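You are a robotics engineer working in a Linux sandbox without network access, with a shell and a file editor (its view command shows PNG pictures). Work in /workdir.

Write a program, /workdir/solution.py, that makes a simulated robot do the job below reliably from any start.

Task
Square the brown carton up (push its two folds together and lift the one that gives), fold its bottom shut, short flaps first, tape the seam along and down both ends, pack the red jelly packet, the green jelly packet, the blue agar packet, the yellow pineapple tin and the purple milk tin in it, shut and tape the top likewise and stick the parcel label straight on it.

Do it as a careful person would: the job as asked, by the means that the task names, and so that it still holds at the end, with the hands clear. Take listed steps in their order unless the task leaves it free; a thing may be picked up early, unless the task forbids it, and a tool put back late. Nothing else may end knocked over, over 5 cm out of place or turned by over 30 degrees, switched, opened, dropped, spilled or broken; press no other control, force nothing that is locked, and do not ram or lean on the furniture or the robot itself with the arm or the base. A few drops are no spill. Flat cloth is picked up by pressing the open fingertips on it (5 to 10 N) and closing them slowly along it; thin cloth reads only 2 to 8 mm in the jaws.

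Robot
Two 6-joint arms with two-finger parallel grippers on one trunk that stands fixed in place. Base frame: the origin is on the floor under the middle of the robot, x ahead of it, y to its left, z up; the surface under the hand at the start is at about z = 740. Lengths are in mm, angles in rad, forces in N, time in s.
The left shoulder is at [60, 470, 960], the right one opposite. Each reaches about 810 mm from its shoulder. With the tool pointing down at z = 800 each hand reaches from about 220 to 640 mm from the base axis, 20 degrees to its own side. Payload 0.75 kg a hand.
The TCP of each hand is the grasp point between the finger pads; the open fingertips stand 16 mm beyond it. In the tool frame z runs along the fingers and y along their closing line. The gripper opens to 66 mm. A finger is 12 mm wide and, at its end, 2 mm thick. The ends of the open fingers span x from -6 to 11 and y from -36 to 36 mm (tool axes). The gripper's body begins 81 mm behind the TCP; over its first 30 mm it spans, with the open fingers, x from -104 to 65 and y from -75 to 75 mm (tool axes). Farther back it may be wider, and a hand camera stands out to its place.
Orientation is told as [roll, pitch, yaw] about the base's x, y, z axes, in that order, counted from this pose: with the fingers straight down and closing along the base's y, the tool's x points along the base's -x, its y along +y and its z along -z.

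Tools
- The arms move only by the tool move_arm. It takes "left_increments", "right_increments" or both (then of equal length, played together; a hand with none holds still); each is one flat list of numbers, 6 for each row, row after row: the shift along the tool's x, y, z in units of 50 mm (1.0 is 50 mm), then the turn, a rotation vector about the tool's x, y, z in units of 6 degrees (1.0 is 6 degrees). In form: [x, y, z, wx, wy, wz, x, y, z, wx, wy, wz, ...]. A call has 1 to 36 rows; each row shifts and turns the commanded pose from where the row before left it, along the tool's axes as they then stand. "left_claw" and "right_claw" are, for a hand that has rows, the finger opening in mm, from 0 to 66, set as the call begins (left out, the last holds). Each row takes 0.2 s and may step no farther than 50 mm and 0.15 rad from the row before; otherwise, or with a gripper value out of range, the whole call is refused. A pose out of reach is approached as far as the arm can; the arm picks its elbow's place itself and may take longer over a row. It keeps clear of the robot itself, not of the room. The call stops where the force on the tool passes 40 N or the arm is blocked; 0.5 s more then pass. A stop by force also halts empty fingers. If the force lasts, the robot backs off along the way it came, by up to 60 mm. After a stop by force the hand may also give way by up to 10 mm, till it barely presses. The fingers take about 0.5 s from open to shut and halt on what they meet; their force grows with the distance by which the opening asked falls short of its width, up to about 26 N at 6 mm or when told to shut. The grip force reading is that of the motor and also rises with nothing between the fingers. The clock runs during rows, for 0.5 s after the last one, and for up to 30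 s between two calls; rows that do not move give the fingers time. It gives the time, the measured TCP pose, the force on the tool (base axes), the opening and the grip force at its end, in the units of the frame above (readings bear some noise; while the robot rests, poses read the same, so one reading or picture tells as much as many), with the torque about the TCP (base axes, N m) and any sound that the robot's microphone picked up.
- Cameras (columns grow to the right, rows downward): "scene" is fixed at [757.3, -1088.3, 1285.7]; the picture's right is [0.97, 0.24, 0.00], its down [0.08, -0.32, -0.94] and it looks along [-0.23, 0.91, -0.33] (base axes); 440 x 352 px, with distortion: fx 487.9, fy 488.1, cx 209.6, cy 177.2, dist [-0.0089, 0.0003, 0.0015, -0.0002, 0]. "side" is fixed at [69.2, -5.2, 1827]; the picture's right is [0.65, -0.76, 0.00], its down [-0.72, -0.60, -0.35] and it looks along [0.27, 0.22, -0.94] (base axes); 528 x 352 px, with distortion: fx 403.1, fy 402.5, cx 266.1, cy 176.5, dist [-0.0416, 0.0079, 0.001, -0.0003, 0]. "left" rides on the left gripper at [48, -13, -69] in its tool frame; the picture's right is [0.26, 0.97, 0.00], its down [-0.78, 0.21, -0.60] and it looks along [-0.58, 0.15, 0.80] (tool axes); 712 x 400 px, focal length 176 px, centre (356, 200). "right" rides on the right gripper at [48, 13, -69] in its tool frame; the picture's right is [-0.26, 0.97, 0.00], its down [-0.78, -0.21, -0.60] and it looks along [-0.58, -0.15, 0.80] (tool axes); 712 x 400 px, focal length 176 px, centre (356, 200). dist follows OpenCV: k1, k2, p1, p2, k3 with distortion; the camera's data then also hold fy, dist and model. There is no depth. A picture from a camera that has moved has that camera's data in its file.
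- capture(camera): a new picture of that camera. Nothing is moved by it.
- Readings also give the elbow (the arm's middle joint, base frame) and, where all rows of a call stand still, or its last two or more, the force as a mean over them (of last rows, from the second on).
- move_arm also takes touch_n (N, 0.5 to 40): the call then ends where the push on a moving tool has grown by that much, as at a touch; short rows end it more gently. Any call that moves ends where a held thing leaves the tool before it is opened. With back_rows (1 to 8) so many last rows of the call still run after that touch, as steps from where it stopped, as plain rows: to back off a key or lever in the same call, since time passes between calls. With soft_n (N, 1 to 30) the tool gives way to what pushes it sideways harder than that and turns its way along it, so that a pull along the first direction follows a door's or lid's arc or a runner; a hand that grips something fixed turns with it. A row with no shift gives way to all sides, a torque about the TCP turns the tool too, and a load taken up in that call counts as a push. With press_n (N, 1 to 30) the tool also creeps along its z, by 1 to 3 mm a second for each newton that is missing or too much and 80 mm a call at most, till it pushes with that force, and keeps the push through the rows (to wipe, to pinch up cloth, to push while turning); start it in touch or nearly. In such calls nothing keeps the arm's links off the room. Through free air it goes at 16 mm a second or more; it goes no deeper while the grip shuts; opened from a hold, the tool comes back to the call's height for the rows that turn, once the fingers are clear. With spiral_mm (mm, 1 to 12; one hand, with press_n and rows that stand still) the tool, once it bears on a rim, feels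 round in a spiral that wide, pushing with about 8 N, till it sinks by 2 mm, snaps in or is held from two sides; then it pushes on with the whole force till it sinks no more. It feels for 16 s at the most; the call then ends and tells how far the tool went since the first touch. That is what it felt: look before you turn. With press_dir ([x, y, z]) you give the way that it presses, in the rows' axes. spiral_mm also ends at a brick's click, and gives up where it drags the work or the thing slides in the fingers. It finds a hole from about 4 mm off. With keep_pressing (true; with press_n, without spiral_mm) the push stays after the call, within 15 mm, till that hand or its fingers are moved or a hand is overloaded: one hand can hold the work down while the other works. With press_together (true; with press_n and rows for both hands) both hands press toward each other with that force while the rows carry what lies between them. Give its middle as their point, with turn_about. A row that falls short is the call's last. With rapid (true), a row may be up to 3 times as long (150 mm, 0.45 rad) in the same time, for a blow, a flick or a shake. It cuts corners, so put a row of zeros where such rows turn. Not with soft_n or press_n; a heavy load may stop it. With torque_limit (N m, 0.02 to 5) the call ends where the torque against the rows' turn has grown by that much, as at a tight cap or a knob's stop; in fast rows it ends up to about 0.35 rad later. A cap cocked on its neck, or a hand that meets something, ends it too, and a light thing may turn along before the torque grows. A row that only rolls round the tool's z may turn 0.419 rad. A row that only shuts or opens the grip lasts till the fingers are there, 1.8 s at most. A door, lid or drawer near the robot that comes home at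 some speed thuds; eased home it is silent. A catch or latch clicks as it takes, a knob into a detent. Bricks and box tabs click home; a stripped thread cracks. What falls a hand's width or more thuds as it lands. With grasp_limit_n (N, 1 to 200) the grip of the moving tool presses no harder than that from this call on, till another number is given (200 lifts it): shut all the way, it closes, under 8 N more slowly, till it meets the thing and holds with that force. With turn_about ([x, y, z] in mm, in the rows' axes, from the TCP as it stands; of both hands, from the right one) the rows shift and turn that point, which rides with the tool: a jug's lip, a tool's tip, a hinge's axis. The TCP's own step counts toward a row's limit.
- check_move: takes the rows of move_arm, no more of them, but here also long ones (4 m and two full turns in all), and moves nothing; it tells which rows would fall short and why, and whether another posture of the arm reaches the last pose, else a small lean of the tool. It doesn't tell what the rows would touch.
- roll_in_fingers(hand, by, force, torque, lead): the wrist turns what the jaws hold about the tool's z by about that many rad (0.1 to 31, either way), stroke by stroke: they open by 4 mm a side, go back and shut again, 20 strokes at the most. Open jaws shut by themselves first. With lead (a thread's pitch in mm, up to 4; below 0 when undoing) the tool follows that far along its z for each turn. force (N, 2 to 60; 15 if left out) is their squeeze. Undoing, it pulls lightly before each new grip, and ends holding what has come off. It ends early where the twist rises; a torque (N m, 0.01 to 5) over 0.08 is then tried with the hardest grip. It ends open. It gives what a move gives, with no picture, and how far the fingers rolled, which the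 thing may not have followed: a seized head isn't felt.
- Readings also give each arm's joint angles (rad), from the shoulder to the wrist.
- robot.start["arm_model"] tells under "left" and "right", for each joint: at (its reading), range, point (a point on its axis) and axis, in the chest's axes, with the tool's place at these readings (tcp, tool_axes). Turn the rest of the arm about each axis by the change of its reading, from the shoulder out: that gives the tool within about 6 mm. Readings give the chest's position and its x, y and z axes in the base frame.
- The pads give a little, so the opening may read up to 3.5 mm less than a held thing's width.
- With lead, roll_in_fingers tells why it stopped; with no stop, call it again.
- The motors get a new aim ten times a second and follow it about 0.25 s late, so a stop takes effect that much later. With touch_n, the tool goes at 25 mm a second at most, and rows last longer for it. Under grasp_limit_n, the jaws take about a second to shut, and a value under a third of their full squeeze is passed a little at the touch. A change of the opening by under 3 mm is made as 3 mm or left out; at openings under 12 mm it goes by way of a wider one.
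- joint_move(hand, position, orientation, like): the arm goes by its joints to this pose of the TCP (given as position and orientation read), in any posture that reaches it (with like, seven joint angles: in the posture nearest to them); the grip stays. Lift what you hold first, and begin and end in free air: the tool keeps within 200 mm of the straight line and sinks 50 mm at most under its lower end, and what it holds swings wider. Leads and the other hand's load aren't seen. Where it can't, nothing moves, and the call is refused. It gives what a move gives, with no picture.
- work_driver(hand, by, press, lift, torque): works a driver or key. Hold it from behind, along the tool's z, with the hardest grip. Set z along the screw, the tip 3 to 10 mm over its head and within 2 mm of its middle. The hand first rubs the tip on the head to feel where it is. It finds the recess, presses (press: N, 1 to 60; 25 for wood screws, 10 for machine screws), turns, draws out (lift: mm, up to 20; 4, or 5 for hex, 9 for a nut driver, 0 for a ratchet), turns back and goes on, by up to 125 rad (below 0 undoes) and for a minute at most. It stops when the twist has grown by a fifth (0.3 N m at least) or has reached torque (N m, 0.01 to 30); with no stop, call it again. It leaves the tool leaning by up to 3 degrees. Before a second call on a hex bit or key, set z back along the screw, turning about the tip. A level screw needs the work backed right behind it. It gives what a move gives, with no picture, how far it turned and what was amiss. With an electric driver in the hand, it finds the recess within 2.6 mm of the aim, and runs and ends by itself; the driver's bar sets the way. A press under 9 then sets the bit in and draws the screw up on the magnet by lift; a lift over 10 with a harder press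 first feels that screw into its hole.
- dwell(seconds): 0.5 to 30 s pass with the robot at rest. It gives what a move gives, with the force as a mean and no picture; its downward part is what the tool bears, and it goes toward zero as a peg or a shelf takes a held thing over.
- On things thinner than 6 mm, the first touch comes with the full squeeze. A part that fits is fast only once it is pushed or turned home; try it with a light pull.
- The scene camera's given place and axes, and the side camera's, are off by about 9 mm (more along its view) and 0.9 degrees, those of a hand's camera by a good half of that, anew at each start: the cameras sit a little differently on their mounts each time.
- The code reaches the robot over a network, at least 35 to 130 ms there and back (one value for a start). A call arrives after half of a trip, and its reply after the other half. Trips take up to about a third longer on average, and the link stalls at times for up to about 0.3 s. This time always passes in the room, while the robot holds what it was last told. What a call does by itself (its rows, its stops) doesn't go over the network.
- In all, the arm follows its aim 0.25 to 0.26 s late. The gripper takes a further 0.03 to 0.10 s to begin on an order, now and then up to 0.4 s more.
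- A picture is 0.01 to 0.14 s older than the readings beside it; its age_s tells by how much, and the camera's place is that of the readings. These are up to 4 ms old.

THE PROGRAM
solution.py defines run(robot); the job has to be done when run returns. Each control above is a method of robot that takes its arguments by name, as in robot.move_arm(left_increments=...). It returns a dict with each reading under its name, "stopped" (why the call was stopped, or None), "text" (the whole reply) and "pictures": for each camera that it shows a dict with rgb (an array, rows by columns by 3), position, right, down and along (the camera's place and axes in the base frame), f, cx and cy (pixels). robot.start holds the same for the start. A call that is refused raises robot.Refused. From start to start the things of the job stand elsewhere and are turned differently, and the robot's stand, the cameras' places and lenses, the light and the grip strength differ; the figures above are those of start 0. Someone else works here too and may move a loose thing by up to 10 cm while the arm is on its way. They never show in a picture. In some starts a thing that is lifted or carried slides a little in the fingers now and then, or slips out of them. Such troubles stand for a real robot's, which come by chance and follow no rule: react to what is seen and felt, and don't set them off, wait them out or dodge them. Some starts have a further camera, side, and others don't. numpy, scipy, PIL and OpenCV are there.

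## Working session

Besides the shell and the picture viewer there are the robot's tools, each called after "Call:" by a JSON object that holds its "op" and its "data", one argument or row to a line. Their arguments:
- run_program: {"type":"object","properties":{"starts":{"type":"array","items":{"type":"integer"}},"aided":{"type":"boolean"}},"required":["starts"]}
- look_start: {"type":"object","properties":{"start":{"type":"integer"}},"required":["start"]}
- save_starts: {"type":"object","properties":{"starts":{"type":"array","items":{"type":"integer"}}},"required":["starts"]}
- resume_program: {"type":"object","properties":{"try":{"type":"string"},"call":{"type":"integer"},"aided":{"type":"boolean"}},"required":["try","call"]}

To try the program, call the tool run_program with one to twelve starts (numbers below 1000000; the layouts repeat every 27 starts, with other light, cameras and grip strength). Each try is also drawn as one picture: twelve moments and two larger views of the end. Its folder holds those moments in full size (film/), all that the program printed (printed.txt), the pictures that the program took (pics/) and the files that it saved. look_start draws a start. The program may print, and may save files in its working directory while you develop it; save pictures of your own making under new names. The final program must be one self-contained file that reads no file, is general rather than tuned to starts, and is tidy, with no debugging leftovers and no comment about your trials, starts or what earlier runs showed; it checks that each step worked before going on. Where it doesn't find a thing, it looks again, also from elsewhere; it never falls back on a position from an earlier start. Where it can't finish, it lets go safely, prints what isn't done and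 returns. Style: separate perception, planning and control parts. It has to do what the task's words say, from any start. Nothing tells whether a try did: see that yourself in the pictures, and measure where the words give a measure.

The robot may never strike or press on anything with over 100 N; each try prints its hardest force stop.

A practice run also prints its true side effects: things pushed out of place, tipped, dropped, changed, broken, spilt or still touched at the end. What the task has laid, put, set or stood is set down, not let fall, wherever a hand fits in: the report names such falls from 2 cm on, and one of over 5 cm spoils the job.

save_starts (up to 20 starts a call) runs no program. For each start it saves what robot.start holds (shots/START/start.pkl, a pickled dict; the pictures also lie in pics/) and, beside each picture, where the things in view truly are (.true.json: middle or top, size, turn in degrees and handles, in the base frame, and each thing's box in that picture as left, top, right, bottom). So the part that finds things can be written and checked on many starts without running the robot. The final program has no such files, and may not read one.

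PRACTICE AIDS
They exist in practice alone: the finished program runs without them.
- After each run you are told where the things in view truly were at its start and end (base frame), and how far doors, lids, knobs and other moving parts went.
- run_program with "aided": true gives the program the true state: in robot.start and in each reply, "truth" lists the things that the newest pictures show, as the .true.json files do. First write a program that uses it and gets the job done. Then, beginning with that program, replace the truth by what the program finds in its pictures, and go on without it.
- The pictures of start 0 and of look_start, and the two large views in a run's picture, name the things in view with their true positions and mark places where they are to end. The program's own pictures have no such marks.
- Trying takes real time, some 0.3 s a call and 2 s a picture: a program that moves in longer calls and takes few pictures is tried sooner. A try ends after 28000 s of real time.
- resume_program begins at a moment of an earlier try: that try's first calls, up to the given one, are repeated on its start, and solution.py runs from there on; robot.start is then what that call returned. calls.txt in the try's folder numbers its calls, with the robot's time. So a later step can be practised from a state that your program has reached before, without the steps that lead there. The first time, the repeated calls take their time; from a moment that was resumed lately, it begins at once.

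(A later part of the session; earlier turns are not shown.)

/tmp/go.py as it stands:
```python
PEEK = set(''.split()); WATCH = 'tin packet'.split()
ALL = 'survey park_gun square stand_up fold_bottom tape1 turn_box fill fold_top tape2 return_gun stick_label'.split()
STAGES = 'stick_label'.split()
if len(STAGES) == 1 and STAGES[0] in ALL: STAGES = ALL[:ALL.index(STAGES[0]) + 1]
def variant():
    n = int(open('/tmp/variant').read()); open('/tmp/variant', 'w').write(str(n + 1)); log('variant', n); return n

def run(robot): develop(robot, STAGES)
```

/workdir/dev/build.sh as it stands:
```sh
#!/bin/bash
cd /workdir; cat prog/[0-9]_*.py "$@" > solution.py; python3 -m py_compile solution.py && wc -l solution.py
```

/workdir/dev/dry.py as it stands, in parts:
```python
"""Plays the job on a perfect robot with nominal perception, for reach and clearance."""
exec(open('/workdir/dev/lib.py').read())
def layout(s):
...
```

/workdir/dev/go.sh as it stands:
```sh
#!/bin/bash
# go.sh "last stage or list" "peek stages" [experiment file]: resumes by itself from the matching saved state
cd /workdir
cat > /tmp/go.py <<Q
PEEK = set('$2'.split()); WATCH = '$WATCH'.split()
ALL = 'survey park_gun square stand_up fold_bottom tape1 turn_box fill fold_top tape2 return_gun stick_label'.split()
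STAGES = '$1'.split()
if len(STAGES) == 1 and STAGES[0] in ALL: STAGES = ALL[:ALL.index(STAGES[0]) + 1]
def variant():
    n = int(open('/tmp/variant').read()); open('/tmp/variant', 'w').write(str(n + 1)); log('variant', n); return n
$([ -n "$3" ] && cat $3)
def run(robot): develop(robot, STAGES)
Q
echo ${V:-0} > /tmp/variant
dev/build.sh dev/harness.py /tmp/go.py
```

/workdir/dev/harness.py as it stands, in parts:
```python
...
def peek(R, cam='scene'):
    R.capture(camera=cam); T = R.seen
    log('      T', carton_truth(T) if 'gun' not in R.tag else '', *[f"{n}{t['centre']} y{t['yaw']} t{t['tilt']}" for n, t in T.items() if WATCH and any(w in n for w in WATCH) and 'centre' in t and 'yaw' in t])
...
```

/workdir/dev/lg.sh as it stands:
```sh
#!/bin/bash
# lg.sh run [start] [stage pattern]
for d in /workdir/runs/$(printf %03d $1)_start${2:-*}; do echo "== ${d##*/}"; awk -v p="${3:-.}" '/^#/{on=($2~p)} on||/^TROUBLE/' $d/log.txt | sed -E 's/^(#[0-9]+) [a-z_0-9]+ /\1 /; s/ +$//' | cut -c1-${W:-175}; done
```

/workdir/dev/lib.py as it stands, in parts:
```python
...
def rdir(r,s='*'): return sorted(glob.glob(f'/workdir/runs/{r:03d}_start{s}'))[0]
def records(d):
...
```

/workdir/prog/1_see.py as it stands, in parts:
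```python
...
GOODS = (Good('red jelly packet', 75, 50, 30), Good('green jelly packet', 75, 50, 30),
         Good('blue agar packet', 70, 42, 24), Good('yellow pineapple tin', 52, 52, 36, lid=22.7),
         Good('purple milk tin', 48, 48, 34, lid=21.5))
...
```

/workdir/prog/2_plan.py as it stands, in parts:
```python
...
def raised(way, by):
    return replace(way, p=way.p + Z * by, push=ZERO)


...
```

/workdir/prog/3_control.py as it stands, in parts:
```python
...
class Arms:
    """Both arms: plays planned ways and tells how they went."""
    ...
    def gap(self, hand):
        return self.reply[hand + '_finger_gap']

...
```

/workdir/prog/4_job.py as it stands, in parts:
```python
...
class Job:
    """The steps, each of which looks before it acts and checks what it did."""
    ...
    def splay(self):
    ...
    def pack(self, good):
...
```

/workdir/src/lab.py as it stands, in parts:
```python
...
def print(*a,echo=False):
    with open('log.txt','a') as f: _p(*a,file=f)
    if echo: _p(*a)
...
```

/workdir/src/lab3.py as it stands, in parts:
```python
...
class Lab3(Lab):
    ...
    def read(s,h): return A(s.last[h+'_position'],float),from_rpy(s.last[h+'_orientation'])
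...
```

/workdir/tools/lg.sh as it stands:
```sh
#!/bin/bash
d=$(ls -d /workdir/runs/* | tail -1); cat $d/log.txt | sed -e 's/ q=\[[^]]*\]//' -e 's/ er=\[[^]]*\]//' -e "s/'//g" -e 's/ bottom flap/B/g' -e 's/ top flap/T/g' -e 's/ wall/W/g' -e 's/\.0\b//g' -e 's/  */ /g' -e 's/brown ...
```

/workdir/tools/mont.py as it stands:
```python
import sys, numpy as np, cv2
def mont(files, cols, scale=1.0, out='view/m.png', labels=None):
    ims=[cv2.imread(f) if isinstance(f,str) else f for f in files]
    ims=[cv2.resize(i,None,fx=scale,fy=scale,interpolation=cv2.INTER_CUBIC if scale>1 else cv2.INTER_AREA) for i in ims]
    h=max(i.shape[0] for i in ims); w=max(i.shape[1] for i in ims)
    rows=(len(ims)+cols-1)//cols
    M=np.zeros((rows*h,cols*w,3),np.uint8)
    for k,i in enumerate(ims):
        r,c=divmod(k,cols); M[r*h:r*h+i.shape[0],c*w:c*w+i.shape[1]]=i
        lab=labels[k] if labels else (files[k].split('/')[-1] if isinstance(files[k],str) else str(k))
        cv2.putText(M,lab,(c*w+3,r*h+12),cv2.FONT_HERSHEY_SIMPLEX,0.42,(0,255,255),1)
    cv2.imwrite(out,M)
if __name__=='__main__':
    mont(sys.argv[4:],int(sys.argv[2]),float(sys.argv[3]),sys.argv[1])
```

```bash
cd /workdir && cat > /tmp/t1.py <<'E'
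exec(open('/workdir/dev/lib.py').read())
d=rdir(97,141)
ims=[]
for r in records(d):
    if r['n'] in (120,145,146,148,149,163,188,189,191,206,231,234):
        im=cv2.imread(r['file'])[:230,150:560].copy(); cv2.putText(im,str(r['n']),(5,20),0,0.6,(255,255,255),2); ims.append(im)
ims+= [ims[0]*0]*(-len(ims)%3)
cv2.imwrite('view/m.png',np.vstack([np.hstack(ims[i:i+3]) for i in range(0,len(ims),3)]))
E
python3 /tmp/t1.py; for s in 135 137 138 145 146 148 156 161 143 147 136; do echo $s; W=150 dev/lg.sh 97 $s "tape" | grep -E "rip|CHECK|STOP|fit gun \[[0-9]" | awk '{printf "%s%s ", $1, ($0~/rip/?"r":"")} /fit gun/{printf "%s %s %s ",$3,$4,$5}'; echo; done
```

```text
135
fit [52 44 40] #128r #129r #130r #133r fit [52 44 40] #299r #300r #301r #302r #305r #309r #310r 
137
fit [52 47 41] #127r #128r #129r #132r fit [52 48 42] #281r #282r #283r #284r #287r #291r #292r 
138
fit [51 46 41] #127r #128r #129r #132r fit [49 44 42] #287r #288r #290r #293r #297r 
145
fit [52 42 38] #127r #128r #129r #132r fit [53 43 37] #283r #284r #285r #286r #289r #293r 
146
fit [52 43 40] #128r #129r #130r #133r fit [52 43 41] #282r #283r #284r #285r #288r #292r 
148
fit [52 47 40] #128r #129r #130r #133r fit [52 46 40] #282r #283r #284r #285r #288r #292r 
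156
fit [52 47 35] #127r #128r #129r #132r fit [52 41 40] #293r #294r #295r #296r #299r #303r #304r 
161
fit [51 46 40] #139r #140r #141r #144r fit [51 44 41] #293r #294r #295r #296r #299r #303r 
143
fit [53 46 38] #127r #128r #129r #132r 
147
fit [53 42 40] #141r #142r #143r #146r fit [52 43 39] #309r #310r #311r #312r #315r CHECK CHECK fit [52 42 39] #354r #355r #356r #357r #360r #363r CHECK CHECK fit [52 41 41] #399r #400r #401r 
136
fit [52 46 40] #127r #128r #129r #132r #136r fit [52 45 39] #281r #282r #283r #284r #287r #291r #292r 
```

View /workdir/view/m.png

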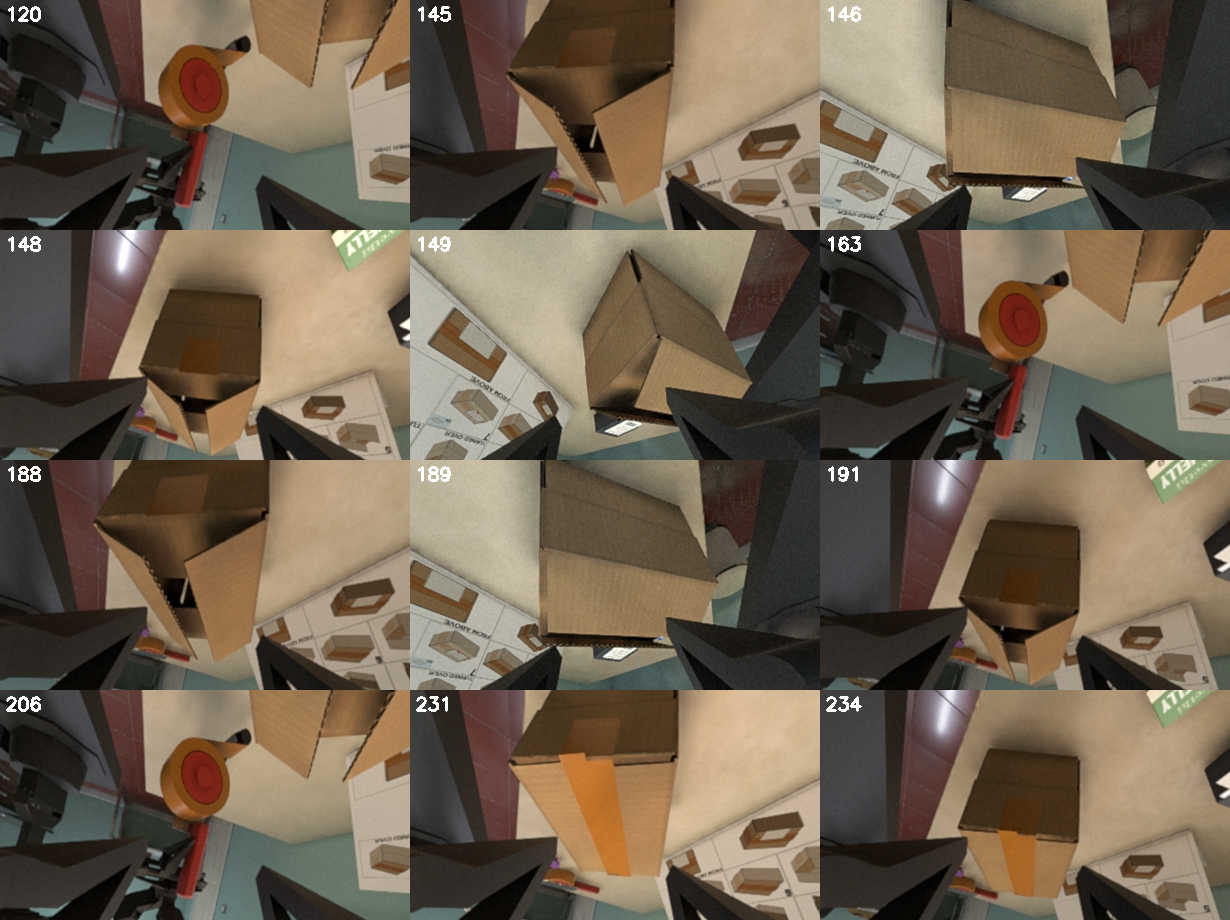

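```bash
cd /workdir && for s in 137 156 145; do W=150 dev/lg.sh 97 $s "tape1" | sed -n '12,22p'; done; cat > /tmp/t1.py <<'E'
exec(open('/workdir/dev/lib.py').read())
d=rdir(97,141)
for r in records(d):
    if r['n'] in (120,145,148,231):
        for k,t in r['seen'].items():
            if 'tape' in k or 'roll' in k or 'blade' in k: print(r['n'],{a:b for a,b in t.items() if a!='box'})
E
python3 /tmp/t1.py; cat runs/097_start141/printed.txt | tail -30 | cut -c1-400; ls runs/097_start141 runs/097_start141/film
```

```text
#119 l [359 -23 1076] e[-1 0 2] F[-6 7 -2] g66/0
   fit gun [52 47 41] m0.81 n84 s0.9
#121 l [366 115 1073] e[0 -1 -1] F[7 -6 2] g66/0
   fit card [407  -5 -48  86  51  88  53  85] m0.98 n228 s0.7
#123 l [421 -20 1006] e[-2 0 -2] F[-8 10 -3] g66/0
#124 l [429 -17 922] e[-3 -2 0] F[-7 2 19] g66/0
#125 r [296 123 1059] e[3 -2 2] F[-3 -14 -7] g22/32
#126 r [318 109 1056] e[20 -10 1] F[-6 -9 -7] g25/33
#127 r [341 73 1135] e[0 1 -3] F[6 16 1] g22/32 rip, rip
#128 r [341 69 1128] e[0 -2 -1] F[4 9 13] g22/33 rip
#129 r [362 46 1130] e[3 -5 1] F[2 9 12] g22/32 rip
#119 l [358 -28 1074] e[-2 -5 -1] F[-6 6 0] g66/0
   fit gun [52 47 35] m0.86 n89 s0.8
#121 l [360 116 1070] e[0 -3 -4] F[5 -6 1] g66/0
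   fit card [398   1 -48  88  52  87  52  96] m0.97 n210 s0.7
#123 l [417 -16 1005] e[2 -1 -2] F[-8 9 -3] g66/0
#124 l [423 -11 925] e[0 -1 2] F[-6 5 21] g66/0
#125 r [287 129 1058] e[0 -4 5] F[-3 -14 -8] g22/32
#126 r [309 117 1053] e[16 -10 1] F[-6 -4 -5] g24/33
#127 r [334 79 1133] e[-1 -1 -1] F[6 16 1] g22/32 rip
#128 r [333 76 1133] e[-1 -4 8] F[4 7 16] g22/32 rip
#129 r [352 55 1133] e[0 -5 7] F[2 8 14] g22/32 rip
#119 l [359 -24 1075] e[-1 0 1] F[-5 7 -3] g66/0
   fit gun [52 42 38] m0.92 n95 s1.0
#121 l [366 116 1071] e[1 0 -3] F[7 -6 2] g66/0
   fit card [404  -2 -47  88  52  88  52  96] m0.97 n217 s0.7
#123 l [424 -18 1006] e[3 -1 -2] F[-8 11 -3] g66/0
#124 l [427 -12 924] e[-2 0 2] F[-7 6 20] g66/0
#125 r [290 124 1054] e[4 -1 2] F[-3 -14 -8] g22/22
#126 r [315 107 1049] e[23 -11 0] F[-5 -3 -7] g25/23
#127 r [337 75 1131] e[3 2 -1] F[6 16 0] g22/20 rip
#128 r [336 71 1130] e[1 -2 7] F[2 8 14] g22/20 rip
#129 r [356 49 1130] e[3 -4 6] F[1 9 14] g22/20 rip
120 {'name': 'red tape gun', 'centre': [378.0, -239.0, 952.0], 'size': [307.0, 125.0, 58.0], 'yaw': 55.0, 'tilt': 88, 'foot_top_z': [797.0, 1107.0], 'handles': [[393.0, -247.0, 1046.0]]}
survey 36; park_gun 51; square 77; stand_up 93; fold_bottom 109; tape1 235; turn_box 257; fill 350; fold_top 369; TROUBLE tape2 Trouble('the box is not to be found')
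runs/097_start141:
after_fill.pkl
after_fold_bottom.pkl
after_fold_top.pkl
after_park_gun.pkl
after_square.pkl
after_stand_up.pkl
after_survey.pkl
after_tape1.pkl
after_turn_box.pkl
calls.txt
film
film.png
log.txt
pics
printed.txt
solution.py
views.pkl

runs/097_start141/film:
00_0s.png
01_46s.png
02_79s.png
03_121s.png
04_176s.png
05_261s.png
06_336s.png
07_467s.png
08_642s.png
09_837s.png
10_933s.png
11_1002s.png
```

```bash
cd /workdir && W=150 dev/lg.sh 97 147 "tape2" | head -100
```

```text
== 097_start147
#293 r [578 -554 857] e[-2 -1 -2] F[1 0 4] g66/0
   fit gun None
   fit gun [ 480 -558    0] m0.90 n60 s0.8
#295 r [540 -557 818] e[0 1 0] F[11 -2 -3] g54/0
#296 r [538 -557 770] e[-2 1 -3] F[-4 2 3] g51/0
#297 r [538 -558 769] e[-2 0 -4] F[-2 1 2] g22/10
#298 r [469 -558 915] e[-1 0 -2] F[9 -3 -3] g22/11
#299 r [469 -558 915] e[-2 0 -2] F[4 -1 -6] g22/32
#300 r [406 -559 947] e[-1 0 -4] F[7 -2 -5] g22/32
#301 r [399 -241 1017] e[1 1 1] F[-7 -2 -6] g22/32
#302 l [357 -24 1074] e[-2 -1 0] F[-5 7 -1] g66/0
   fit gun [52 43 39] m0.85 n88 s0.9
#304 l [374 109 999] e[1 3 -1] F[6 -6 -1] g66/0
   fit card [412 -12 -34  94  52  85  50  85] m0.98 n203 s0.8
#306 l [428 -23 932] e[-4 0 -1] F[-8 10 -3] g66/0
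#307 l [439 -16 850] e[0 0 1] F[-6 4 19] g66/0
#308 r [268 85 982] e[0 0 3] F[-3 -9 -4] g22/32
#309 r [289 71 979] e[13 -9 2] F[-6 -3 -2] g24/33 rip
#310 r [327 46 1058] e[-1 1 -2] F[6 11 -3] g22/32 rip, snap, rip, rip
#311 r [326 45 1057] e[-2 0 6] F[2 4 16] g22/32 rip
#312 r [351 27 1057] e[1 -3 6] F[0 5 11] g22/32 rip
#313 l [464 97 935] e[0 0 0] F[9 -4 -2] g66/0
#315 r [596 -140 1007] e[5 -9 -6] F[-12 -2 1] g23/33 rip
#316 l [377 17 861] e[0 0 -1] F[1 0 2] g66/0
#317 l [376 17 855] e[-1 0 6] F[-3 7 26] g66/0
   LETGO Unreachable('the right hand cannot reach [662.0, -179.0, 971.0]')
#318 l [362 48 1029] e[2 0 -1] F[1 -1 -5] g66/0
#319 r [591 -131 1064] e[0 0 -1] F[3 2 -8] g22/33
#320 r [413 -553 952] e[1 0 1] F[0 0 -1] g22/33 snap
#321 r [546 -553 774] e[1 0 1] F[-11 1 4] g22/14
#322 r [548 -553 773] e[3 0 0] F[-4 1 2] g55/0
#323 r [546 -552 834] e[1 1 1] F[2 -1 -5] g55/0
#324 l [362 48 1035] e[2 0 5] F[1 -2 -2] g66/0 | r [546 -553 836] e[1 0 3] F[2 -2 -5] g66/0
#325 l [342 79 1062] e[-1 0 -3] F[6 -8 0] g66/0
#327 r [545 -553 1000] e[0 0 0] F[2 0 -4] g66/0
#329 l [372 105 951] e[-1 1 -2] F[-2 1 1] g66/0 | r [374 -130 954] e[0 -1 0] F[7 6 -1] g66/0
   fit taped card [404  -1 -36  94  88  88  86  90] m0.94 n296 s0.5
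#332 l [281 155 940] e[0 1 -2] F[6 -5 0] g66/0 | r [473 -168 946] e[2 -2 3] F[-8 -3 -1] g66/0
   CHECK ends_are_taped False
#335 l [295 124 1020] e[-1 -1 -1] F[1 -1 -5] g66/0 | r [475 -134 1022] e[1 0 1] F[-9 -5 -3] g66/0
   CHECK ends_are_taped False
#338 r [579 -555 859] e[-1 -2 0] F[1 -1 4] g66/0
   fit gun None
   fit gun [ 481 -554    1] m0.94 n62 s0.8
#340 r [541 -553 818] e[0 -1 0] F[10 -2 -4] g54/0
#341 r [540 -553 773] e[-1 -1 0] F[2 0 3] g51/0
#342 r [539 -554 770] e[-2 -2 -3] F[-2 1 3] g22/9
#343 r [471 -555 914] e[-1 -1 -2] F[9 -2 -2] g22/11
#344 r [471 -554 914] e[0 0 -2] F[10 -2 -3] g22/32
#345 r [407 -555 947] e[-1 0 -4] F[7 -2 -5] g22/32
#346 r [398 -242 1017] e[0 0 1] F[-7 -1 -5] g22/33
#347 l [359 -24 1077] e[0 -1 2] F[-6 6 -2] g66/0
   fit gun [52 42 39] m0.88 n93 s0.8
#349 l [365 117 957] e[-1 1 -2] F[6 -5 -2] g66/0
   fit taped card [405  -2 -36  94  89  87  84  90] m0.99 n149 s0.6
#351 l [424 -14 932] e[0 -1 -1] F[-4 4 0] g66/0
#352 l [431 -7 850] e[-1 0 1] F[-7 4 21] g66/0
#353 r [266 101 983] e[1 1 4] F[-3 -9 -3] g22/33
#354 r [288 86 976] e[16 -9 -1] F[-7 -5 -4] g24/33 rip
#355 r [323 59 1057] e[0 1 -3] F[5 12 -3] g22/32 rip, snap, rip, rip
#356 r [322 58 1057] e[-1 1 6] F[0 4 18] g22/32 rip
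#357 r [346 39 1057] e[2 -3 6] F[1 6 13] g22/32 rip
#358 l [460 105 934] e[-1 -1 0] F[10 -5 -3] g66/0
#360 r [584 -137 1007] e[5 -8 -5] F[-9 -2 2] g23/33 rip
#361 l [370 29 861] e[-1 1 -1] F[1 0 1] g66/0
#362 l [371 28 855] e[0 0 7] F[-5 6 24] g66/0
   LETGO Unreachable('the right hand cannot reach [643.0, -176.0, 883.0]')
#363 l [357 60 1027] e[2 0 -3] F[1 -1 -5] g66/0 rip
#364 r [580 -130 1062] e[2 -1 -2] F[5 0 -9] g22/34
#365 r [413 -553 951] e[1 0 0] F[0 0 0] g22/33 snap
#366 r [545 -552 773] e[0 1 0] F[-8 2 4] g22/15
#367 r [547 -553 771] e[2 0 -2] F[-8 2 1] g55/0
#368 r [546 -553 831] e[1 0 -2] F[2 0 -4] g55/0
#369 l [357 59 1033] e[2 -1 3] F[2 -2 -2] g66/0 | r [546 -553 833] e[1 0 0] F[1 0 -5] g66/0
#370 l [340 91 1064] e[0 -1 -2] F[5 -6 -2] g66/0
#372 r [545 -553 1000] e[0 0 0] F[2 -1 -4] g66/0
#374 l [366 115 953] e[-1 0 -1] F[0 0 3] g66/0 | r [364 -117 951] e[-2 2 -3] F[7 6 0] g66/0
   fit taped card [401   5 -38  94  88  88  85  87] m0.96 n318 s0.5
#377 l [281 164 940] e[1 2 -2] F[5 -5 0] g66/0 | r [467 -163 943] e[0 0 0] F[-7 -4 0] g66/0
   CHECK ends_are_taped False
#380 l [295 134 1021] e[1 1 -1] F[0 -1 -5] g66/0 | r [469 -129 1022] e[-1 1 1] F[-8 -5 -3] g66/0
   CHECK ends_are_taped False
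#383 r [579 -555 858] e[-1 -2 -1] F[1 0 3] g66/0
   fit gun None
   fit gun [ 481 -553    1] m0.95 n63 s0.8
#385 r [540 -552 819] e[0 0 1] F[11 -2 -4] g54/0
#386 r [540 -553 773] e[0 0 0] F[1 0 4] g51/1
#387 r [540 -553 771] e[-1 0 -2] F[1 0 5] g22/10
#388 r [470 -554 915] e[-1 -1 -2] F[9 -2 -3] g22/11
#389 r [469 -554 915] e[-2 -1 -1] F[9 -3 -3] g22/32
#390 r [408 -554 948] e[0 0 -3] F[7 -2 -5] g22/32
#391 r [398 -242 1016] e[0 0 0] F[-7 -2 -5] g22/32
#392 l [359 -24 1077] e[-1 -1 2] F[-5 6 -1] g66/0
   fit gun [52 41 41] m0.83 n87 s0.8
#394 l [363 122 958] e[0 0 -1] F[7 -6 -1] g66/0
   fit taped card [402   3 -38  94  88  86  84  87] m0.99 n150 s0.6
#396 l [420 -10 931] e[-1 -1 -3] F[-7 9 -1] g66/0
#397 l [428 -2 849] e[-1 0 1] F[-6 4 21] g66/0
#398 r [265 107 980] e[0 -1 2] F[-2 -9 -4] g22/32
```

```bash
cd /workdir && W=150 dev/lg.sh 97 141 "tape2" | head -40; W=150 dev/lg.sh 97 137 "tape2" | head -40
```

```text
== 097_start141
#370 r [580 -561 859] e[0 -2 0] F[1 0 3] g66/0
   fit gun None
   fit gun [ 477 -562    0] m0.96 n64 s0.8
#372 r [537 -563 817] e[1 -1 -1] F[12 -2 -4] g54/0
#373 r [535 -564 773] e[-1 -2 0] F[2 -1 3] g54/0
#374 r [535 -564 771] e[-2 -2 -2] F[2 -1 4] g22/12
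#375 r [468 -563 916] e[0 -1 -1] F[10 -2 -4] g22/12
#376 r [467 -563 916] e[0 -1 -1] F[8 -2 -3] g22/24
#377 r [404 -563 948] e[0 0 -3] F[7 -2 -6] g22/25
#378 r [399 -242 1017] e[1 -1 1] F[-6 -2 -6] g22/25
#379 l [360 -22 1076] e[0 1 2] F[-5 6 -1] g66/0
   fit gun [52 47 39] m0.91 n101 s0.8
#381 l [353 114 1003] e[1 0 2] F[7 -7 -1] g66/0
   fit card [390  -4 -67  92  51  89  53  85] m0.99 n206 s0.6
#383 l [400 -25 932] e[-1 -1 -2] F[-8 9 -2] g66/0
#384 l [409 -23 849] e[-1 0 0] F[-8 8 21] g66/0
#385 r [330 155 985] e[4 -2 3] F[-3 -15 -6] g22/25
#386 r [326 151 957] e[-3 2 -24] F[-3 -17 -6] g22/25  STOP stopped in row 4 (right hand): the force on the tool passed its limit at 40 N (the readings
   LETGO Stopped('stopped in row 4 (right hand): the force on the tool passed its limit at 40 N (the readings
#387 l [409 -24 850] e[0 0 0] F[6 -4 3] g66/0
#388 r [326 151 955] e[0 0 -2] F[-4 -16 -4] g22/25
#390 r [409 -561 951] e[-3 -2 0] F[0 -1 -1] g22/24
#391 r [541 -565 772] e[-4 -6 -1] F[-9 2 7] g22/12
#392 r [543 -565 769] e[-2 -6 -4] F[-1 0 1] g55/0
#393 r [541 -564 833] e[-4 -5 0] F[1 -1 -4] g55/0
#394 l [410 -22 849] e[1 1 -1] F[-1 0 -1] g66/0 | r [542 -564 835] e[-3 -5 2] F[7 -2 -3] g66/0
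#395 l [410 -22 849] e[1 1 -1] F[0 0 0] g66/0
#397 r [542 -560 998] e[-3 -1 -2] F[2 -1 -4] g66/0
#399 l [353 113 953] e[1 0 -1] F[7 -5 0] g66/0 | r [354 -121 953] e[2 0 0] F[6 5 -1] g66/0
   fit taped card None
   fit taped card None
#402 l [362 81 1034] e[0 0 1] F[-5 6 -3] g66/0 | r [364 -90 1035] e[2 0 2] F[-5 -6 -3] g66/0
   fit taped card None
   fit taped card None
#405 l [325 193 959] e[0 -1 0] F[6 -5 0] g66/0 | r [327 -202 957] e[2 0 -2] F[6 5 0] g66/0
   fit taped card None
   fit taped card None
#408 l [266 114 997] e[-2 0 2] F[-3 5 -4] g66/0 | r [421 -170 996] e[1 1 0] F[-6 -3 -2] g66/0
   fit taped card None
== 097_start137
#265 r [582 -477 861] e[2 -4 2] F[0 0 3] g66/0
   fit gun None
   fit gun [ 482 -475    0] m0.97 n64 s0.8
#267 r [545 -476 819] e[3 -1 1] F[12 0 -2] g55/0
#268 r [544 -478 774] e[2 -3 1] F[1 0 3] g52/0
#269 r [542 -477 771] e[0 -2 -2] F[-4 0 2] g22/10
#270 r [474 -475 916] e[1 0 -1] F[10 0 -3] g22/10
#271 r [474 -476 916] e[1 0 0] F[9 0 -3] g22/32
#272 r [410 -476 949] e[1 0 -3] F[10 1 -4] g22/33
#273 r [400 -241 1017] e[2 0 2] F[-8 -2 -6] g22/32
#274 l [361 -26 1077] e[1 -2 3] F[-2 3 -1] g66/0
   fit gun [52 48 42] m0.75 n79 s0.9
#276 l [369 122 1001] e[1 -1 0] F[8 -7 0] g66/0
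   fit card [409   2 -49  92  51  89  53  88] m0.99 n226 s0.8
#278 l [425 -15 934] e[-1 -1 1] F[-7 8 0] g66/0
#279 l [432 -9 847] e[-2 -1 -1] F[-7 4 20] g66/0
#280 r [300 132 986] e[4 -1 1] F[-4 -14 -4] g22/33
#281 r [320 119 981] e[19 -8 -2] F[-7 -5 -6] g25/33 rip
#282 r [346 81 1063] e[3 2 -2] F[5 15 -2] g22/32 rip, snap, rip, rip
#283 r [344 79 1062] e[1 0 6] F[0 2 14] g22/32 rip
#284 r [365 57 1063] e[5 -2 6] F[2 8 12] g22/32 rip
#285 l [487 93 936] e[0 -2 2] F[12 -6 -3] g66/0
#287 r [561 -170 1012] e[7 -8 -4] F[-9 -2 2] g23/34 rip
#288 l [382 37 863] e[-1 -3 1] F[1 -1 3] g66/0
#289 l [381 39 850] e[-1 -1 1] F[-1 3 24] g66/0
#291 r [607 -219 884] e[-1 3 -1] F[-6 -7 2] g22/33 snap, rip
#292 r [550 -152 972] e[2 2 3] F[14 1 -6] g22/33 rip, rip
#293 r [491 -234 1080] e[4 1 -1] F[10 3 -4] g22/33 snap
#294 l [381 37 908] e[-1 -3 2] F[0 -1 -5] g66/0
#295 r [417 -474 957] e[4 -1 6] F[1 -1 4] g22/32
#296 r [547 -474 775] e[2 -1 2] F[-10 0 4] g22/13
#297 r [550 -474 775] e[5 -1 2] F[-3 0 3] g55/0
#298 r [548 -474 835] e[3 -1 2] F[0 0 -6] g55/0
#299 l [370 118 953] e[-1 -1 0] F[4 -4 -3] g66/0 | r [372 -112 953] e[2 2 -1] F[7 8 0] g66/0
   fit taped card [406   6 -49  94  89  90  85  89] m0.90 n272 s0.4
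#302 l [297 176 941] e[1 -1 -1] F[6 -5 -1] g66/0 | r [463 -174 944] e[4 0 2] F[-8 -3 -1] g66/0
DONE tape2 304 [460.0, 58.0, 787.0] y-49 t90 sh 87 b:90,90,90,90 t:90,90,90,90
```

```bash
cd /workdir && W=160 dev/lg.sh 97 141 "fill" | cut -c1-160 | head -95
```

```text
== 097_start141
#258 l [348 64 939] e[0 1 2] F[-1 2 2] g3/0 | r [453 -65 935] e[1 -1 -3] F[-2 -3 1] g6/0
#259 l [300 121 864] e[3 0 5] F[2 -2 4] g2/0 | r [496 -112 860] e[-7 11 1] F[-1 4 6] g5/0
#260 l [302 116 961] e[-1 1 0] F[0 0 -5] g3/0 | r [499 -117 962] e[1 -1 1] F[1 1 -4] g6/0
#261 l [443 45 946] e[3 0 6] F[1 -2 4] g3/0 | r [362 -38 938] e[0 1 -2] F[7 7 -2] g6/0
#262 l [491 82 868] e[-9 -13 7] F[-3 -3 7] g2/0 | r [304 -88 863] e[2 1 2] F[2 1 7] g6/0
#263 l [493 90 967] e[0 1 4] F[0 0 -5] g3/0 | r [309 -82 962] e[0 1 -1] F[0 0 -4] g6/0
#264 l [367 120 1008] e[0 -1 1] F[8 -6 0] g66/0 | r [367 -114 1007] e[0 0 0] F[-5 -4 -3] g66/0
   fit card [409  11 -50  92 -39 -39 -36 -36] m0.98 n316 s0.4
#267 l [351 322 846] e[-1 4 2] F[3 0 3] g66/0
   fit red [350 277 -91] m0.84 n97 s0.5
#269 r [418 -379 1060] e[-2 -1 -5] F[5 1 1] g66/0
#270 l [341 255 820] e[-1 3 1] F[1 -2 3] g60/0
#271 l [349 279 772] e[-1 2 1] F[2 -2 2] g60/0
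#272 l [349 281 770] e[-1 3 -1] F[1 -2 2] g52/9
#273 l [341 257 955] e[-1 3 0] F[1 0 -6] g52/9
#274 l [468 -20 837] e[-1 -1 2] F[1 -2 3] g52/9
#275 l [468 -19 788] e[-1 0 3] F[2 -3 2] g50/10
#276 l [468 -17 785] e[-1 3 0] F[-4 6 2] g56/0
#277 l [469 -20 934] e[0 0 4] F[1 -1 -5] g56/0
#278 l [371 129 1009] e[0 1 2] F[7 -6 1] g66/0
   fit card [412   5 -50  92 -40 -40 -37 -37] m0.99 n156 s0.6
#280 l [419 305 845] e[1 1 1] F[1 -1 2] g66/0
   fit green [418 261 -90] m0.88 n100 s0.5
#282 r [416 -380 1062] e[-4 -2 -4] F[1 1 0] g66/0
#283 l [419 235 821] e[1 0 3] F[0 0 8] g60/0
#284 l [419 260 772] e[1 -1 3] F[1 -2 5] g60/0
#285 l [418 261 771] e[1 0 2] F[2 -3 6] g50/10
#286 l [418 238 956] e[0 1 1] F[0 1 -6] g50/10
#287 l [432 -59 836] e[-1 -1 1] F[2 -2 3] g50/10
#288 l [434 -65 807] e[2 -7 22] F[-2 2 17] g51/10
#289 l [432 -65 802] e[0 -7 17] F[0 -1 14] g57/2
#290 l [432 -57 930] e[-1 2 0] F[1 -1 -7] g57/3
#291 l [375 122 1008] e[1 0 1] F[8 -7 2] g66/0
   fit card [394  -3 -67  93 -38 -40 -36 -43] m0.95 n133 s0.6
#293 l [437 416 850] e[1 0 3] F[1 0 4] g66/0
   fit blue [437 405 -75] m0.85 n64 s0.6
#295 r [416 -380 1062] e[-4 -2 -4] F[1 0 0] g66/0
#296 l [435 412 820] e[0 0 3] F[1 0 4] g54/0
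#297 l [436 406 765] e[-1 2 2] F[-2 1 4] g54/0
#298 l [436 405 764] e[-1 0 1] F[-1 0 3] g41/9
#299 l [437 410 957] e[2 -1 2] F[0 0 -5] g41/10
#300 l [345 47 830] e[-2 1 4] F[2 -1 2] g41/9
#301 l [346 45 780] e[-1 -1 4] F[2 -2 6] g41/9
#302 l [346 45 779] e[-1 -1 3] F[2 -2 6] g48/0
#303 l [347 46 933] e[0 0 3] F[0 0 -6] g48/0
#304 l [356 116 1008] e[0 3 1] F[7 -7 1] g66/0
   fit card [392   0 -67  92 -40 -40 -37 -44] m0.97 n133 s0.6
#306 l [314 404 862] e[0 -1 3] F[1 0 4] g66/0
   fit yellow [316 394   0] m1.00 n36 s10.0
#308 r [415 -380 1063] e[-5 -2 -3] F[0 1 0] g66/0
#309 l [314 403 831] e[-1 2 1] F[2 0 4] g63/0
#310 l [316 396 776] e[0 2 1] F[2 0 3] g63/0
#311 l [314 395 776] e[-2 2 1] F[2 1 5] g51/9
#312 l [317 401 954] e[1 0 -1] F[0 0 -6] g51/9
#313 l [389 72 843] e[1 0 2] F[1 -2 3] g51/8
#314 l [389 73 796] e[1 1 5] F[2 -4 4] g51/8
#315 l [389 73 793] e[1 1 2] F[-3 3 4] g58/0
#316 l [388 71 932] e[0 -1 2] F[0 -1 -5] g58/0
#317 l [355 118 1010] e[0 1 3] F[6 -6 2] g66/0
   fit card [391   2 -67  93 -39 -40 -36 -44] m0.97 n133 s0.6
#319 r [380 -426 855] e[-2 -2 -3] F[1 0 4] g66/0
   fit purple [ 384 -425    0] m1.00 n36 s10.0
#321 l [420 378 1066] e[1 0 1] F[6 -1 1] g66/0
#322 r [381 -426 827] e[-2 -1 -1] F[1 1 3] g59/0
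#323 r [380 -426 770] e[-3 0 -3] F[0 0 3] g59/0
#324 r [378 -426 768] e[-5 -1 -5] F[-2 0 2] g0/7
   LETGO Mishap('the fingers missed')
#325 l [419 379 1067] e[-1 1 1] F[3 -1 1] g66/0 | r [378 -427 768] e[-5 -1 -5] F[-1 -1 2] g66/0
#326 l [407 383 1113] e[1 1 0] F[0 0 -4] g66/0
#328 r [382 -427 997] e[-2 -2 -3] F[1 0 -4] g66/0
#330 r [354 -116 1008] e[1 -1 1] F[-4 -5 -1] g66/0
   fit card [390   3 -67  92 -38 -38 -37 -44] m0.98 n164 s0.6
   CHECK shows_in_box False
#332 r [384 -427 859] e[1 -2 1] F[0 0 4] g66/0
   fit purple None
#334 r [450 -452 908] e[0 -2 0] F[1 0 3] g66/0
   fit purple None
#336 r [317 -402 909] e[-1 0 1] F[1 0 3] g66/0
   fit purple [ 308 -371    0] m1.00 n36 s10.0
#338 r [308 -372 857] e[0 -1 -1] F[1 0 3] g66/0
   fit purple [ 308 -372    0] m1.00 n36 s10.0
#340 l [420 378 1065] e[0 0 -1] F[1 0 3] g66/0
#341 r [307 -372 828] e[-1 -1 0] F[0 1 3] g59/0
#342 r [307 -373 773] e[-1 -1 0] F[1 1 3] g59/0
#343 r [306 -373 772] e[-1 -1 -1] F[-2 -1 3] g47/9
#344 r [309 -372 955] e[1 0 0] F[1 0 -3] g47/9
#345 r [397 14 841] e[0 0 3] F[1 1 2] g47/9
#346 r [394 20 795] e[-2 6 6] F[-1 3 5] g47/9
#347 r [398 15 788] e[1 0 0] F[1 -1 2] g54/0
#348 r [397 13 932] e[1 -1 2] F[2 2 -4] g54/0
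#349 r [352 -114 1006] e[0 0 -1] F[6 6 2] g66/0
   fit card [390   3 -67  92 -38 -38 -37 -44] m0.94 n160 s0.6
DONE fill 350 [458.0, 32.0, 787.0] y-67 t90 sh 87 b:90,90,90,90 t:-36,-39,-39,-45
TROUBLE tape2 Trouble('the box is not to be found')
```

```bash
cd /workdir && W=160 dev/lg.sh 97 147 "fill" | cut -c1-160 | head -100
```

```text
== 097_start147
#186 l [347 58 934] e[0 0 -4] F[-3 6 1] g5/0 | r [453 -69 938] e[-1 -3 0] F[-2 -2 2] g5/0
#187 l [299 115 860] e[3 -1 1] F[1 1 3] g4/0 | r [495 -117 858] e[-10 8 -1] F[-2 2 6] g4/0
#188 l [300 109 960] e[-1 0 -1] F[0 0 -5] g5/0 | r [499 -122 963] e[-1 -4 2] F[2 0 -4] g5/0
#189 l [439 44 933] e[0 2 -6] F[-3 4 1] g5/0 | r [362 -46 938] e[-1 -3 -1] F[7 7 0] g5/0
#190 l [487 76 862] e[-11 -17 1] F[-8 0 6] g4/0 | r [305 -98 862] e[1 -4 2] F[3 2 6] g5/0
#191 l [492 88 961] e[1 1 -2] F[1 0 -4] g5/0 | r [309 -91 965] e[-1 -3 2] F[0 2 -5] g5/0
#192 l [368 114 1002] e[2 -2 -5] F[7 -6 0] g66/0 | r [367 -120 1008] e[0 -3 1] F[-6 -4 -2] g66/0
   fit card [414  16 -48  93 -41 -41 -39 -37] m0.95 n287 s0.4
#195 l [390 330 842] e[1 2 -2] F[2 0 4] g66/0
   fit red [379 286 -98] m0.67 n76 s0.5
#197 r [418 -382 1064] e[-2 -4 -1] F[8 2 2] g66/0
#198 l [375 312 816] e[1 0 -3] F[1 0 2] g62/0
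#199 l [392 286 793] e[13 1 22] F[2 -2 3] g62/0  STOP stopped in row 5 (left hand): the force on the tool passed its limit at 42 N (the readings are from after 
   LETGO Stopped('stopped in row 5 (left hand): the force on the tool passed its limit at 42 N (the readings
#200 l [393 286 794] e[1 0 1] F[4 -1 4] g66/0 | r [418 -382 1063] e[0 0 0] F[1 0 1] g66/0
#201 r [405 -385 1110] e[1 1 -1] F[0 -1 -3] g66/0
#203 l [384 313 996] e[-2 1 -4] F[0 1 -6] g66/0
#205 l [375 132 1007] e[-1 -1 0] F[-5 4 -1] g66/0
   fit card [415  16 -48  93 -41 -41 -39 -38] m0.98 n153 s0.6
   CHECK shows_in_box False
#207 l [384 325 841] e[0 0 -3] F[0 0 4] g66/0
   fit red [348 253 -88] m0.74 n73 s0.6
#209 l [346 296 843] e[-1 3 -1] F[1 0 4] g66/0
   fit red [348 253 -85] m0.76 n87 s0.5
#211 r [419 -377 1065] e[0 1 0] F[0 0 2] g66/0
#212 l [345 280 815] e[0 1 -2] F[1 -1 4] g63/0
#213 l [347 254 767] e[0 0 -2] F[-5 2 3] g60/0
#214 l [348 253 767] e[1 0 -2] F[-2 1 3] g50/9
#215 l [345 278 952] e[-1 1 -3] F[0 -1 -6] g50/9
#216 l [473 -16 835] e[-3 -3 0] F[0 -2 3] g50/10
#217 l [474 -15 786] e[-2 -2 1] F[0 -2 4] g50/10
#218 l [473 -14 782] e[-3 -1 -3] F[-3 3 2] g56/0
#219 l [476 -13 933] e[1 0 3] F[2 -2 -5] g56/0
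#220 l [379 134 1006] e[2 0 -1] F[8 -6 1] g66/0
   fit card [416  16 -48  93 -41 -40 -39 -38] m0.99 n150 s0.6
#222 l [450 308 842] e[-2 0 -2] F[1 0 3] g66/0
   fit green [451 269 -90] m0.64 n68 s0.7
#224 r [419 -377 1062] e[-1 2 -3] F[-1 -1 1] g66/0
#225 l [453 247 819] e[2 3 2] F[2 1 6] g63/0
#226 l [451 271 768] e[0 2 -1] F[2 -1 2] g63/0
#227 l [451 272 767] e[0 3 -2] F[-1 1 4] g50/10
#228 l [450 245 953] e[-1 -1 -2] F[1 0 -5] g50/9
#229 l [438 -48 837] e[0 -1 2] F[1 -1 2] g50/10
#230 l [432 -63 809] e[-6 -16 24] F[-8 6 19] g50/10
#231 l [433 -61 804] e[-5 -14 19] F[-5 4 16] g56/0
#232 l [437 -48 930] e[-1 -1 0] F[2 -1 -4] g56/0
#233 l [377 134 1006] e[-1 1 -1] F[7 -6 2] g66/0
   fit card None
   fit card [411 -10 -32  92 -39 -41 -40 -37] m0.91 n150 s0.6
#235 l [446 389 846] e[-2 1 -2] F[2 0 4] g66/0
   fit blue [446 380 -89] m0.69 n60 s0.6
#237 r [419 -377 1061] e[-1 2 -4] F[-1 0 -1] g66/0
#238 l [434 387 818] e[-3 0 0] F[1 1 3] g54/0
#239 l [446 380 765] e[0 0 0] F[-6 1 4] g54/0
#240 l [447 379 765] e[1 0 0] F[-4 1 2] g43/8
#241 l [436 388 955] e[-1 2 0] F[1 0 -5] g43/9
#242 l [342 1 827] e[-2 -2 1] F[1 -1 3] g43/9
#243 l [343 -1 780] e[-1 -3 4] F[0 1 9] g43/9
#244 l [344 -1 779] e[0 -4 3] F[0 0 7] g48/0
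#245 l [344 3 931] e[0 0 1] F[0 0 -4] g48/0
#246 l [373 106 1005] e[0 0 -2] F[7 -8 0] g66/0
   fit card [405  -7 -34  93 -39 -40 -39 -36] m0.96 n145 s0.7
#248 l [353 415 859] e[-1 0 0] F[1 0 3] g66/0
   fit yellow [356 407   0] m1.00 n36 s10.0
#250 r [419 -376 1061] e[0 2 -5] F[0 -1 0] g66/0
#251 l [354 414 829] e[-1 -1 -1] F[2 0 3] g63/0
#252 l [355 407 774] e[-1 0 -1] F[2 -1 3] g63/0
#253 l [352 406 773] e[-4 -1 -2] F[-2 0 4] g51/9
#254 l [354 416 954] e[-1 3 -1] F[1 0 -6] g51/10
#255 l [360 51 840] e[-2 1 -1] F[0 -1 3] g51/9
#256 l [360 48 794] e[-1 -2 3] F[1 -1 4] g51/9
#257 l [361 49 792] e[-1 -1 1] F[-2 4 5] g58/0
#258 l [361 51 931] e[-1 1 1] F[1 -2 -4] g58/0
#259 l [368 112 1006] e[1 2 -1] F[8 -6 1] g66/0
   fit card [405  -7 -34  92 -39 -41 -39 -37] m0.98 n158 s0.6
#261 r [432 -419 858] e[0 -1 0] F[1 0 2] g66/0
   fit purple [ 432 -420    0] m1.00 n36 s10.0
#263 l [419 378 1062] e[0 0 -3] F[7 -1 2] g66/0
#264 r [430 -421 827] e[-2 -1 -1] F[1 0 3] g59/0
#265 r [431 -421 772] e[-2 -2 -1] F[2 0 4] g59/0
#266 r [431 -421 771] e[-1 -2 -2] F[0 0 5] g47/9
#267 r [433 -420 954] e[1 -1 -1] F[2 0 -5] g47/8
#268 r [402 7 838] e[-3 1 -1] F[0 1 1] g47/8
#269 r [395 22 802] e[-10 15 13] F[-5 -4 12] g49/12
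#270 r [395 19 795] e[-10 12 7] F[0 5 12] g54/0
#271 r [404 8 930] e[0 1 0] F[1 3 -5] g54/0
#272 r [367 -123 1006] e[0 1 -1] F[5 4 0] g66/0
   fit card [410  -8 -34  93 -40 -43 -35 -39] m0.95 n156 s0.7
DONE fill 273 [462.0, 50.0, 787.0] y-34 t90 sh 87 b:90,97,90,90 t:-38,-40,-40,-38
TROUBLE tape2 Trouble('the box is not to be found')
```

```bash
cd /workdir && cat > /tmp/t1.py <<'E'
exec(open('/workdir/dev/lib.py').read())
ims=[]
for s,ns in ((141,(268,279,281,292)),(147,(196,208,221,223,234)),(137,(196,))):
  d=rdir(97,s)
  for r in records(d):
    if r['n'] in ns:
        print(s,r['n'],[(k[:5],t['centre'],t['yaw'],t['tilt']) for k,t in r['seen'].items() if 'jelly' in k])
        im=cv2.imread(r['file'])[:230,150:560].copy(); cv2.putText(im,f"{s} {r['n']}",(5,20),0,0.6,(255,255,255),2); ims.append(im)
ims=ims[:9]
ims+= [ims[0]*0]*(-len(ims)%3)
cv2.imwrite('view/m.png',np.vstack([np.hstack(ims[i:i+3]) for i in range(0,len(ims),3)]))
E
python3 /tmp/t1.py; for s in 135 136 137 138 145 146 148 156 161; do W=160 dev/lg.sh 97 $s fill | grep -A9 "fit green" | sed -n '1p;3p;4p;8p;9p' | tr '\n' ' ' | cut -c1-260; echo; done
```

```text
141 268 [('red j', [348.0, 277.0, 755.0], -92.0, 0), ('green', [415.0, 260.0, 755.0], -90.0, 0)]
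141 279 [('red j', [467.0, -14.0, 768.0], 131.0, 6), ('green', [415.0, 260.0, 755.0], -90.0, 0)]
141 281 [('red j', [467.0, -14.0, 768.0], 131.0, 6), ('green', [415.0, 260.0, 755.0], -90.0, 0)]
141 292 [('red j', [441.0, -32.0, 762.0], 116.0, 0), ('green', [398.0, -74.0, 772.0], 118.0, 90)]
147 196 [('red j', [393.0, 280.0, 755.0], -98.0, 0), ('green', [465.0, 260.0, 755.0], -90.0, 0)]
147 208 [('red j', [360.0, 248.0, 755.0], -86.0, 0), ('green', [465.0, 260.0, 755.0], -90.0, 0)]
147 221 [('red j', [488.0, -18.0, 766.0], -48.0, 5), ('green', [465.0, 260.0, 755.0], -90.0, 0)]
147 223 [('red j', [488.0, -18.0, 766.0], -48.0, 5), ('green', [465.0, 260.0, 755.0], -90.0, 0)]
147 234 [('red j', [500.0, -10.0, 762.0], -34.0, 0), ('green', [436.0, -31.0, 774.0], 130.0, 39)]
   fit green [ 419  389 -105] m0.82 n80 s0.7 #198 l [417 415 819] e[0 -1 0] F[1 0 2] g63/0 #199 l [418 388 770] e[-1 -1 -1] F[0 2 3] g63/0 #203 l [431 -61 791] e[0 -4 6] F[-1 0 6] g52/9 #204 l [431 -62 791] e[0 -5 6] F[-3 2 7] g56/0 

   fit green [ 421  304 -101] m0.84 n94 s0.6 #197 l [414 281 818] e[-1 3 0] F[0 0 4] g62/0 #198 l [419 306 771] e[-2 2 2] F[1 -1 4] g62/0 #202 l [430 -49 790] e[-1 -2 5] F[-4 4 6] g50/9 #203 l [430 -49 787] e[-1 -2 2] F[-2 2 4] g56/0 

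   fit green [405 351 -93] m0.88 n95 s0.5 #197 l [404 325 819] e[0 -1 1] F[2 -1 4] g63/0 #198 l [404 348 769] e[-1 -3 0] F[1 -2 2] g63/0 #202 l [430 -64 795] e[-1 -6 10] F[-5 5 9] g50/10 #203 l [429 -65 790] e[-2 -7 5] F[4 -5 8] g55/0 

   fit green [459 414 -94] m0.76 n76 s0.6 #203 l [459 440 818] e[-2 0 0] F[1 1 3] g61/0 #204 l [457 416 769] e[-2 2 0] F[3 1 3] g61/0 #208 l [430 -48 789] e[-3 0 4] F[1 -3 4] g50/8 #209 l [430 -49 788] e[-3 0 3] F[-6 5 6] g55/0 

   fit green [462 195 -92] m0.96 n71 s0.7 #197 l [453 221 818] e[-1 1 -1] F[1 -1 4] g61/0 #198 l [460 197 771] e[-1 2 0] F[-5 3 4] g61/0 #202 l [428 -56 792] e[0 -2 7] F[-2 2 7] g52/9 #203 l [427 -55 787] e[-1 -2 2] F[0 1 6] g56/0 

   fit green [408 394 -83] m0.88 n91 s0.6 #198 l [409 370 815] e[-3 2 -3] F[0 1 2] g63/0 #199 l [406 394 769] e[-2 0 0] F[2 -1 3] g63/0 #203 l [426 -58 790] e[-3 -4 5] F[-2 1 8] g50/8 #204 l [427 -59 790] e[-3 -5 5] F[-10 10 9] g55/0 

   fit green [408 396 -94] m0.85 n87 s0.6 #198 l [394 371 820] e[-3 0 1] F[1 -1 3] g61/0 #199 l [404 395 772] e[-4 -1 0] F[1 -1 3] g61/0 #203 l [427 -52 786] e[-5 -2 1] F[-3 4 3] g52/8 #204 l [428 -52 784] e[-5 -2 -1] F[-4 5 4] g56/0 

   fit green [406 331 -87] m0.86 n88 s0.6 #197 l [418 307 814] e[-3 0 -3] F[1 0 3] g63/0 #198 l [418 319 787] e[-3 -13 18] F[0 0 3] g63/2  STOP stopped in row 5 (left hand): the force on the tool passed its limit at 46 N (the readings are from after #202 l [41

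   fit green [416 234 -80] m0.88 n94 s0.6 #209 l [394 255 819] e[-1 -1 0] F[0 0 2] g61/0 #210 l [417 232 775] e[1 -2 2] F[-4 2 4] g61/0 #214 l [427 -55 792] e[-2 -4 7] F[-4 5 7] g53/10 #215 l [428 -54 789] e[-1 -3 4] F[-4 5 6] g56/0 
```

View /workdir/view/m.png

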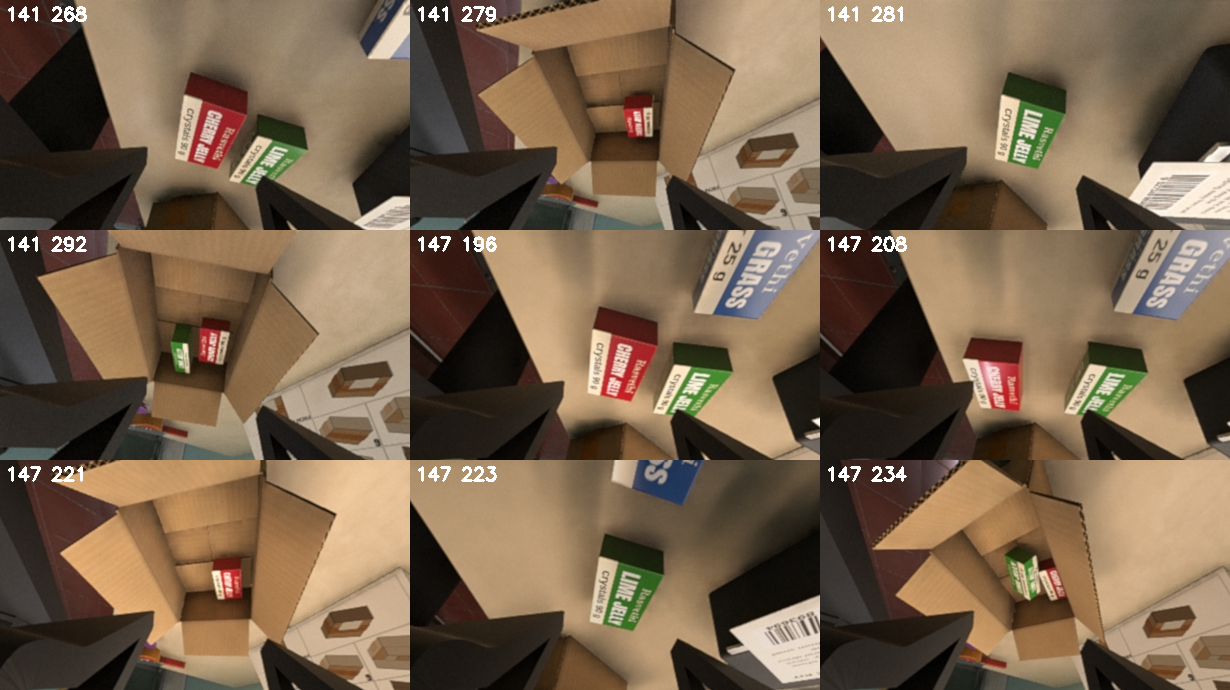

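```bash
cd /workdir && cat > /tmp/x1.py <<'E'
def fill(self):
    self.splay()
    self.pack(GOODS[0])
    arms=self.arms; mv=Arms.move
    def spy(s, ways, **k):
        if k.get('step')==10 and s.gap('left')<54:
            w=ways['left']
            for up in (40,28,16,0):
                mv(s,{'left':raised(w,up)},**k); peek(s.robot,'left'); s.robot.capture(camera='scene')
        else: mv(s,ways,**k)
        if k.get('step')==30: peek(s.robot,'left')
    Arms.move=spy
    self.pack(GOODS[1])
Job.fill=fill
E
WATCH="jelly" dev/go.sh fill "" /tmp/x1.py
```

```text
2339 solution.py
```

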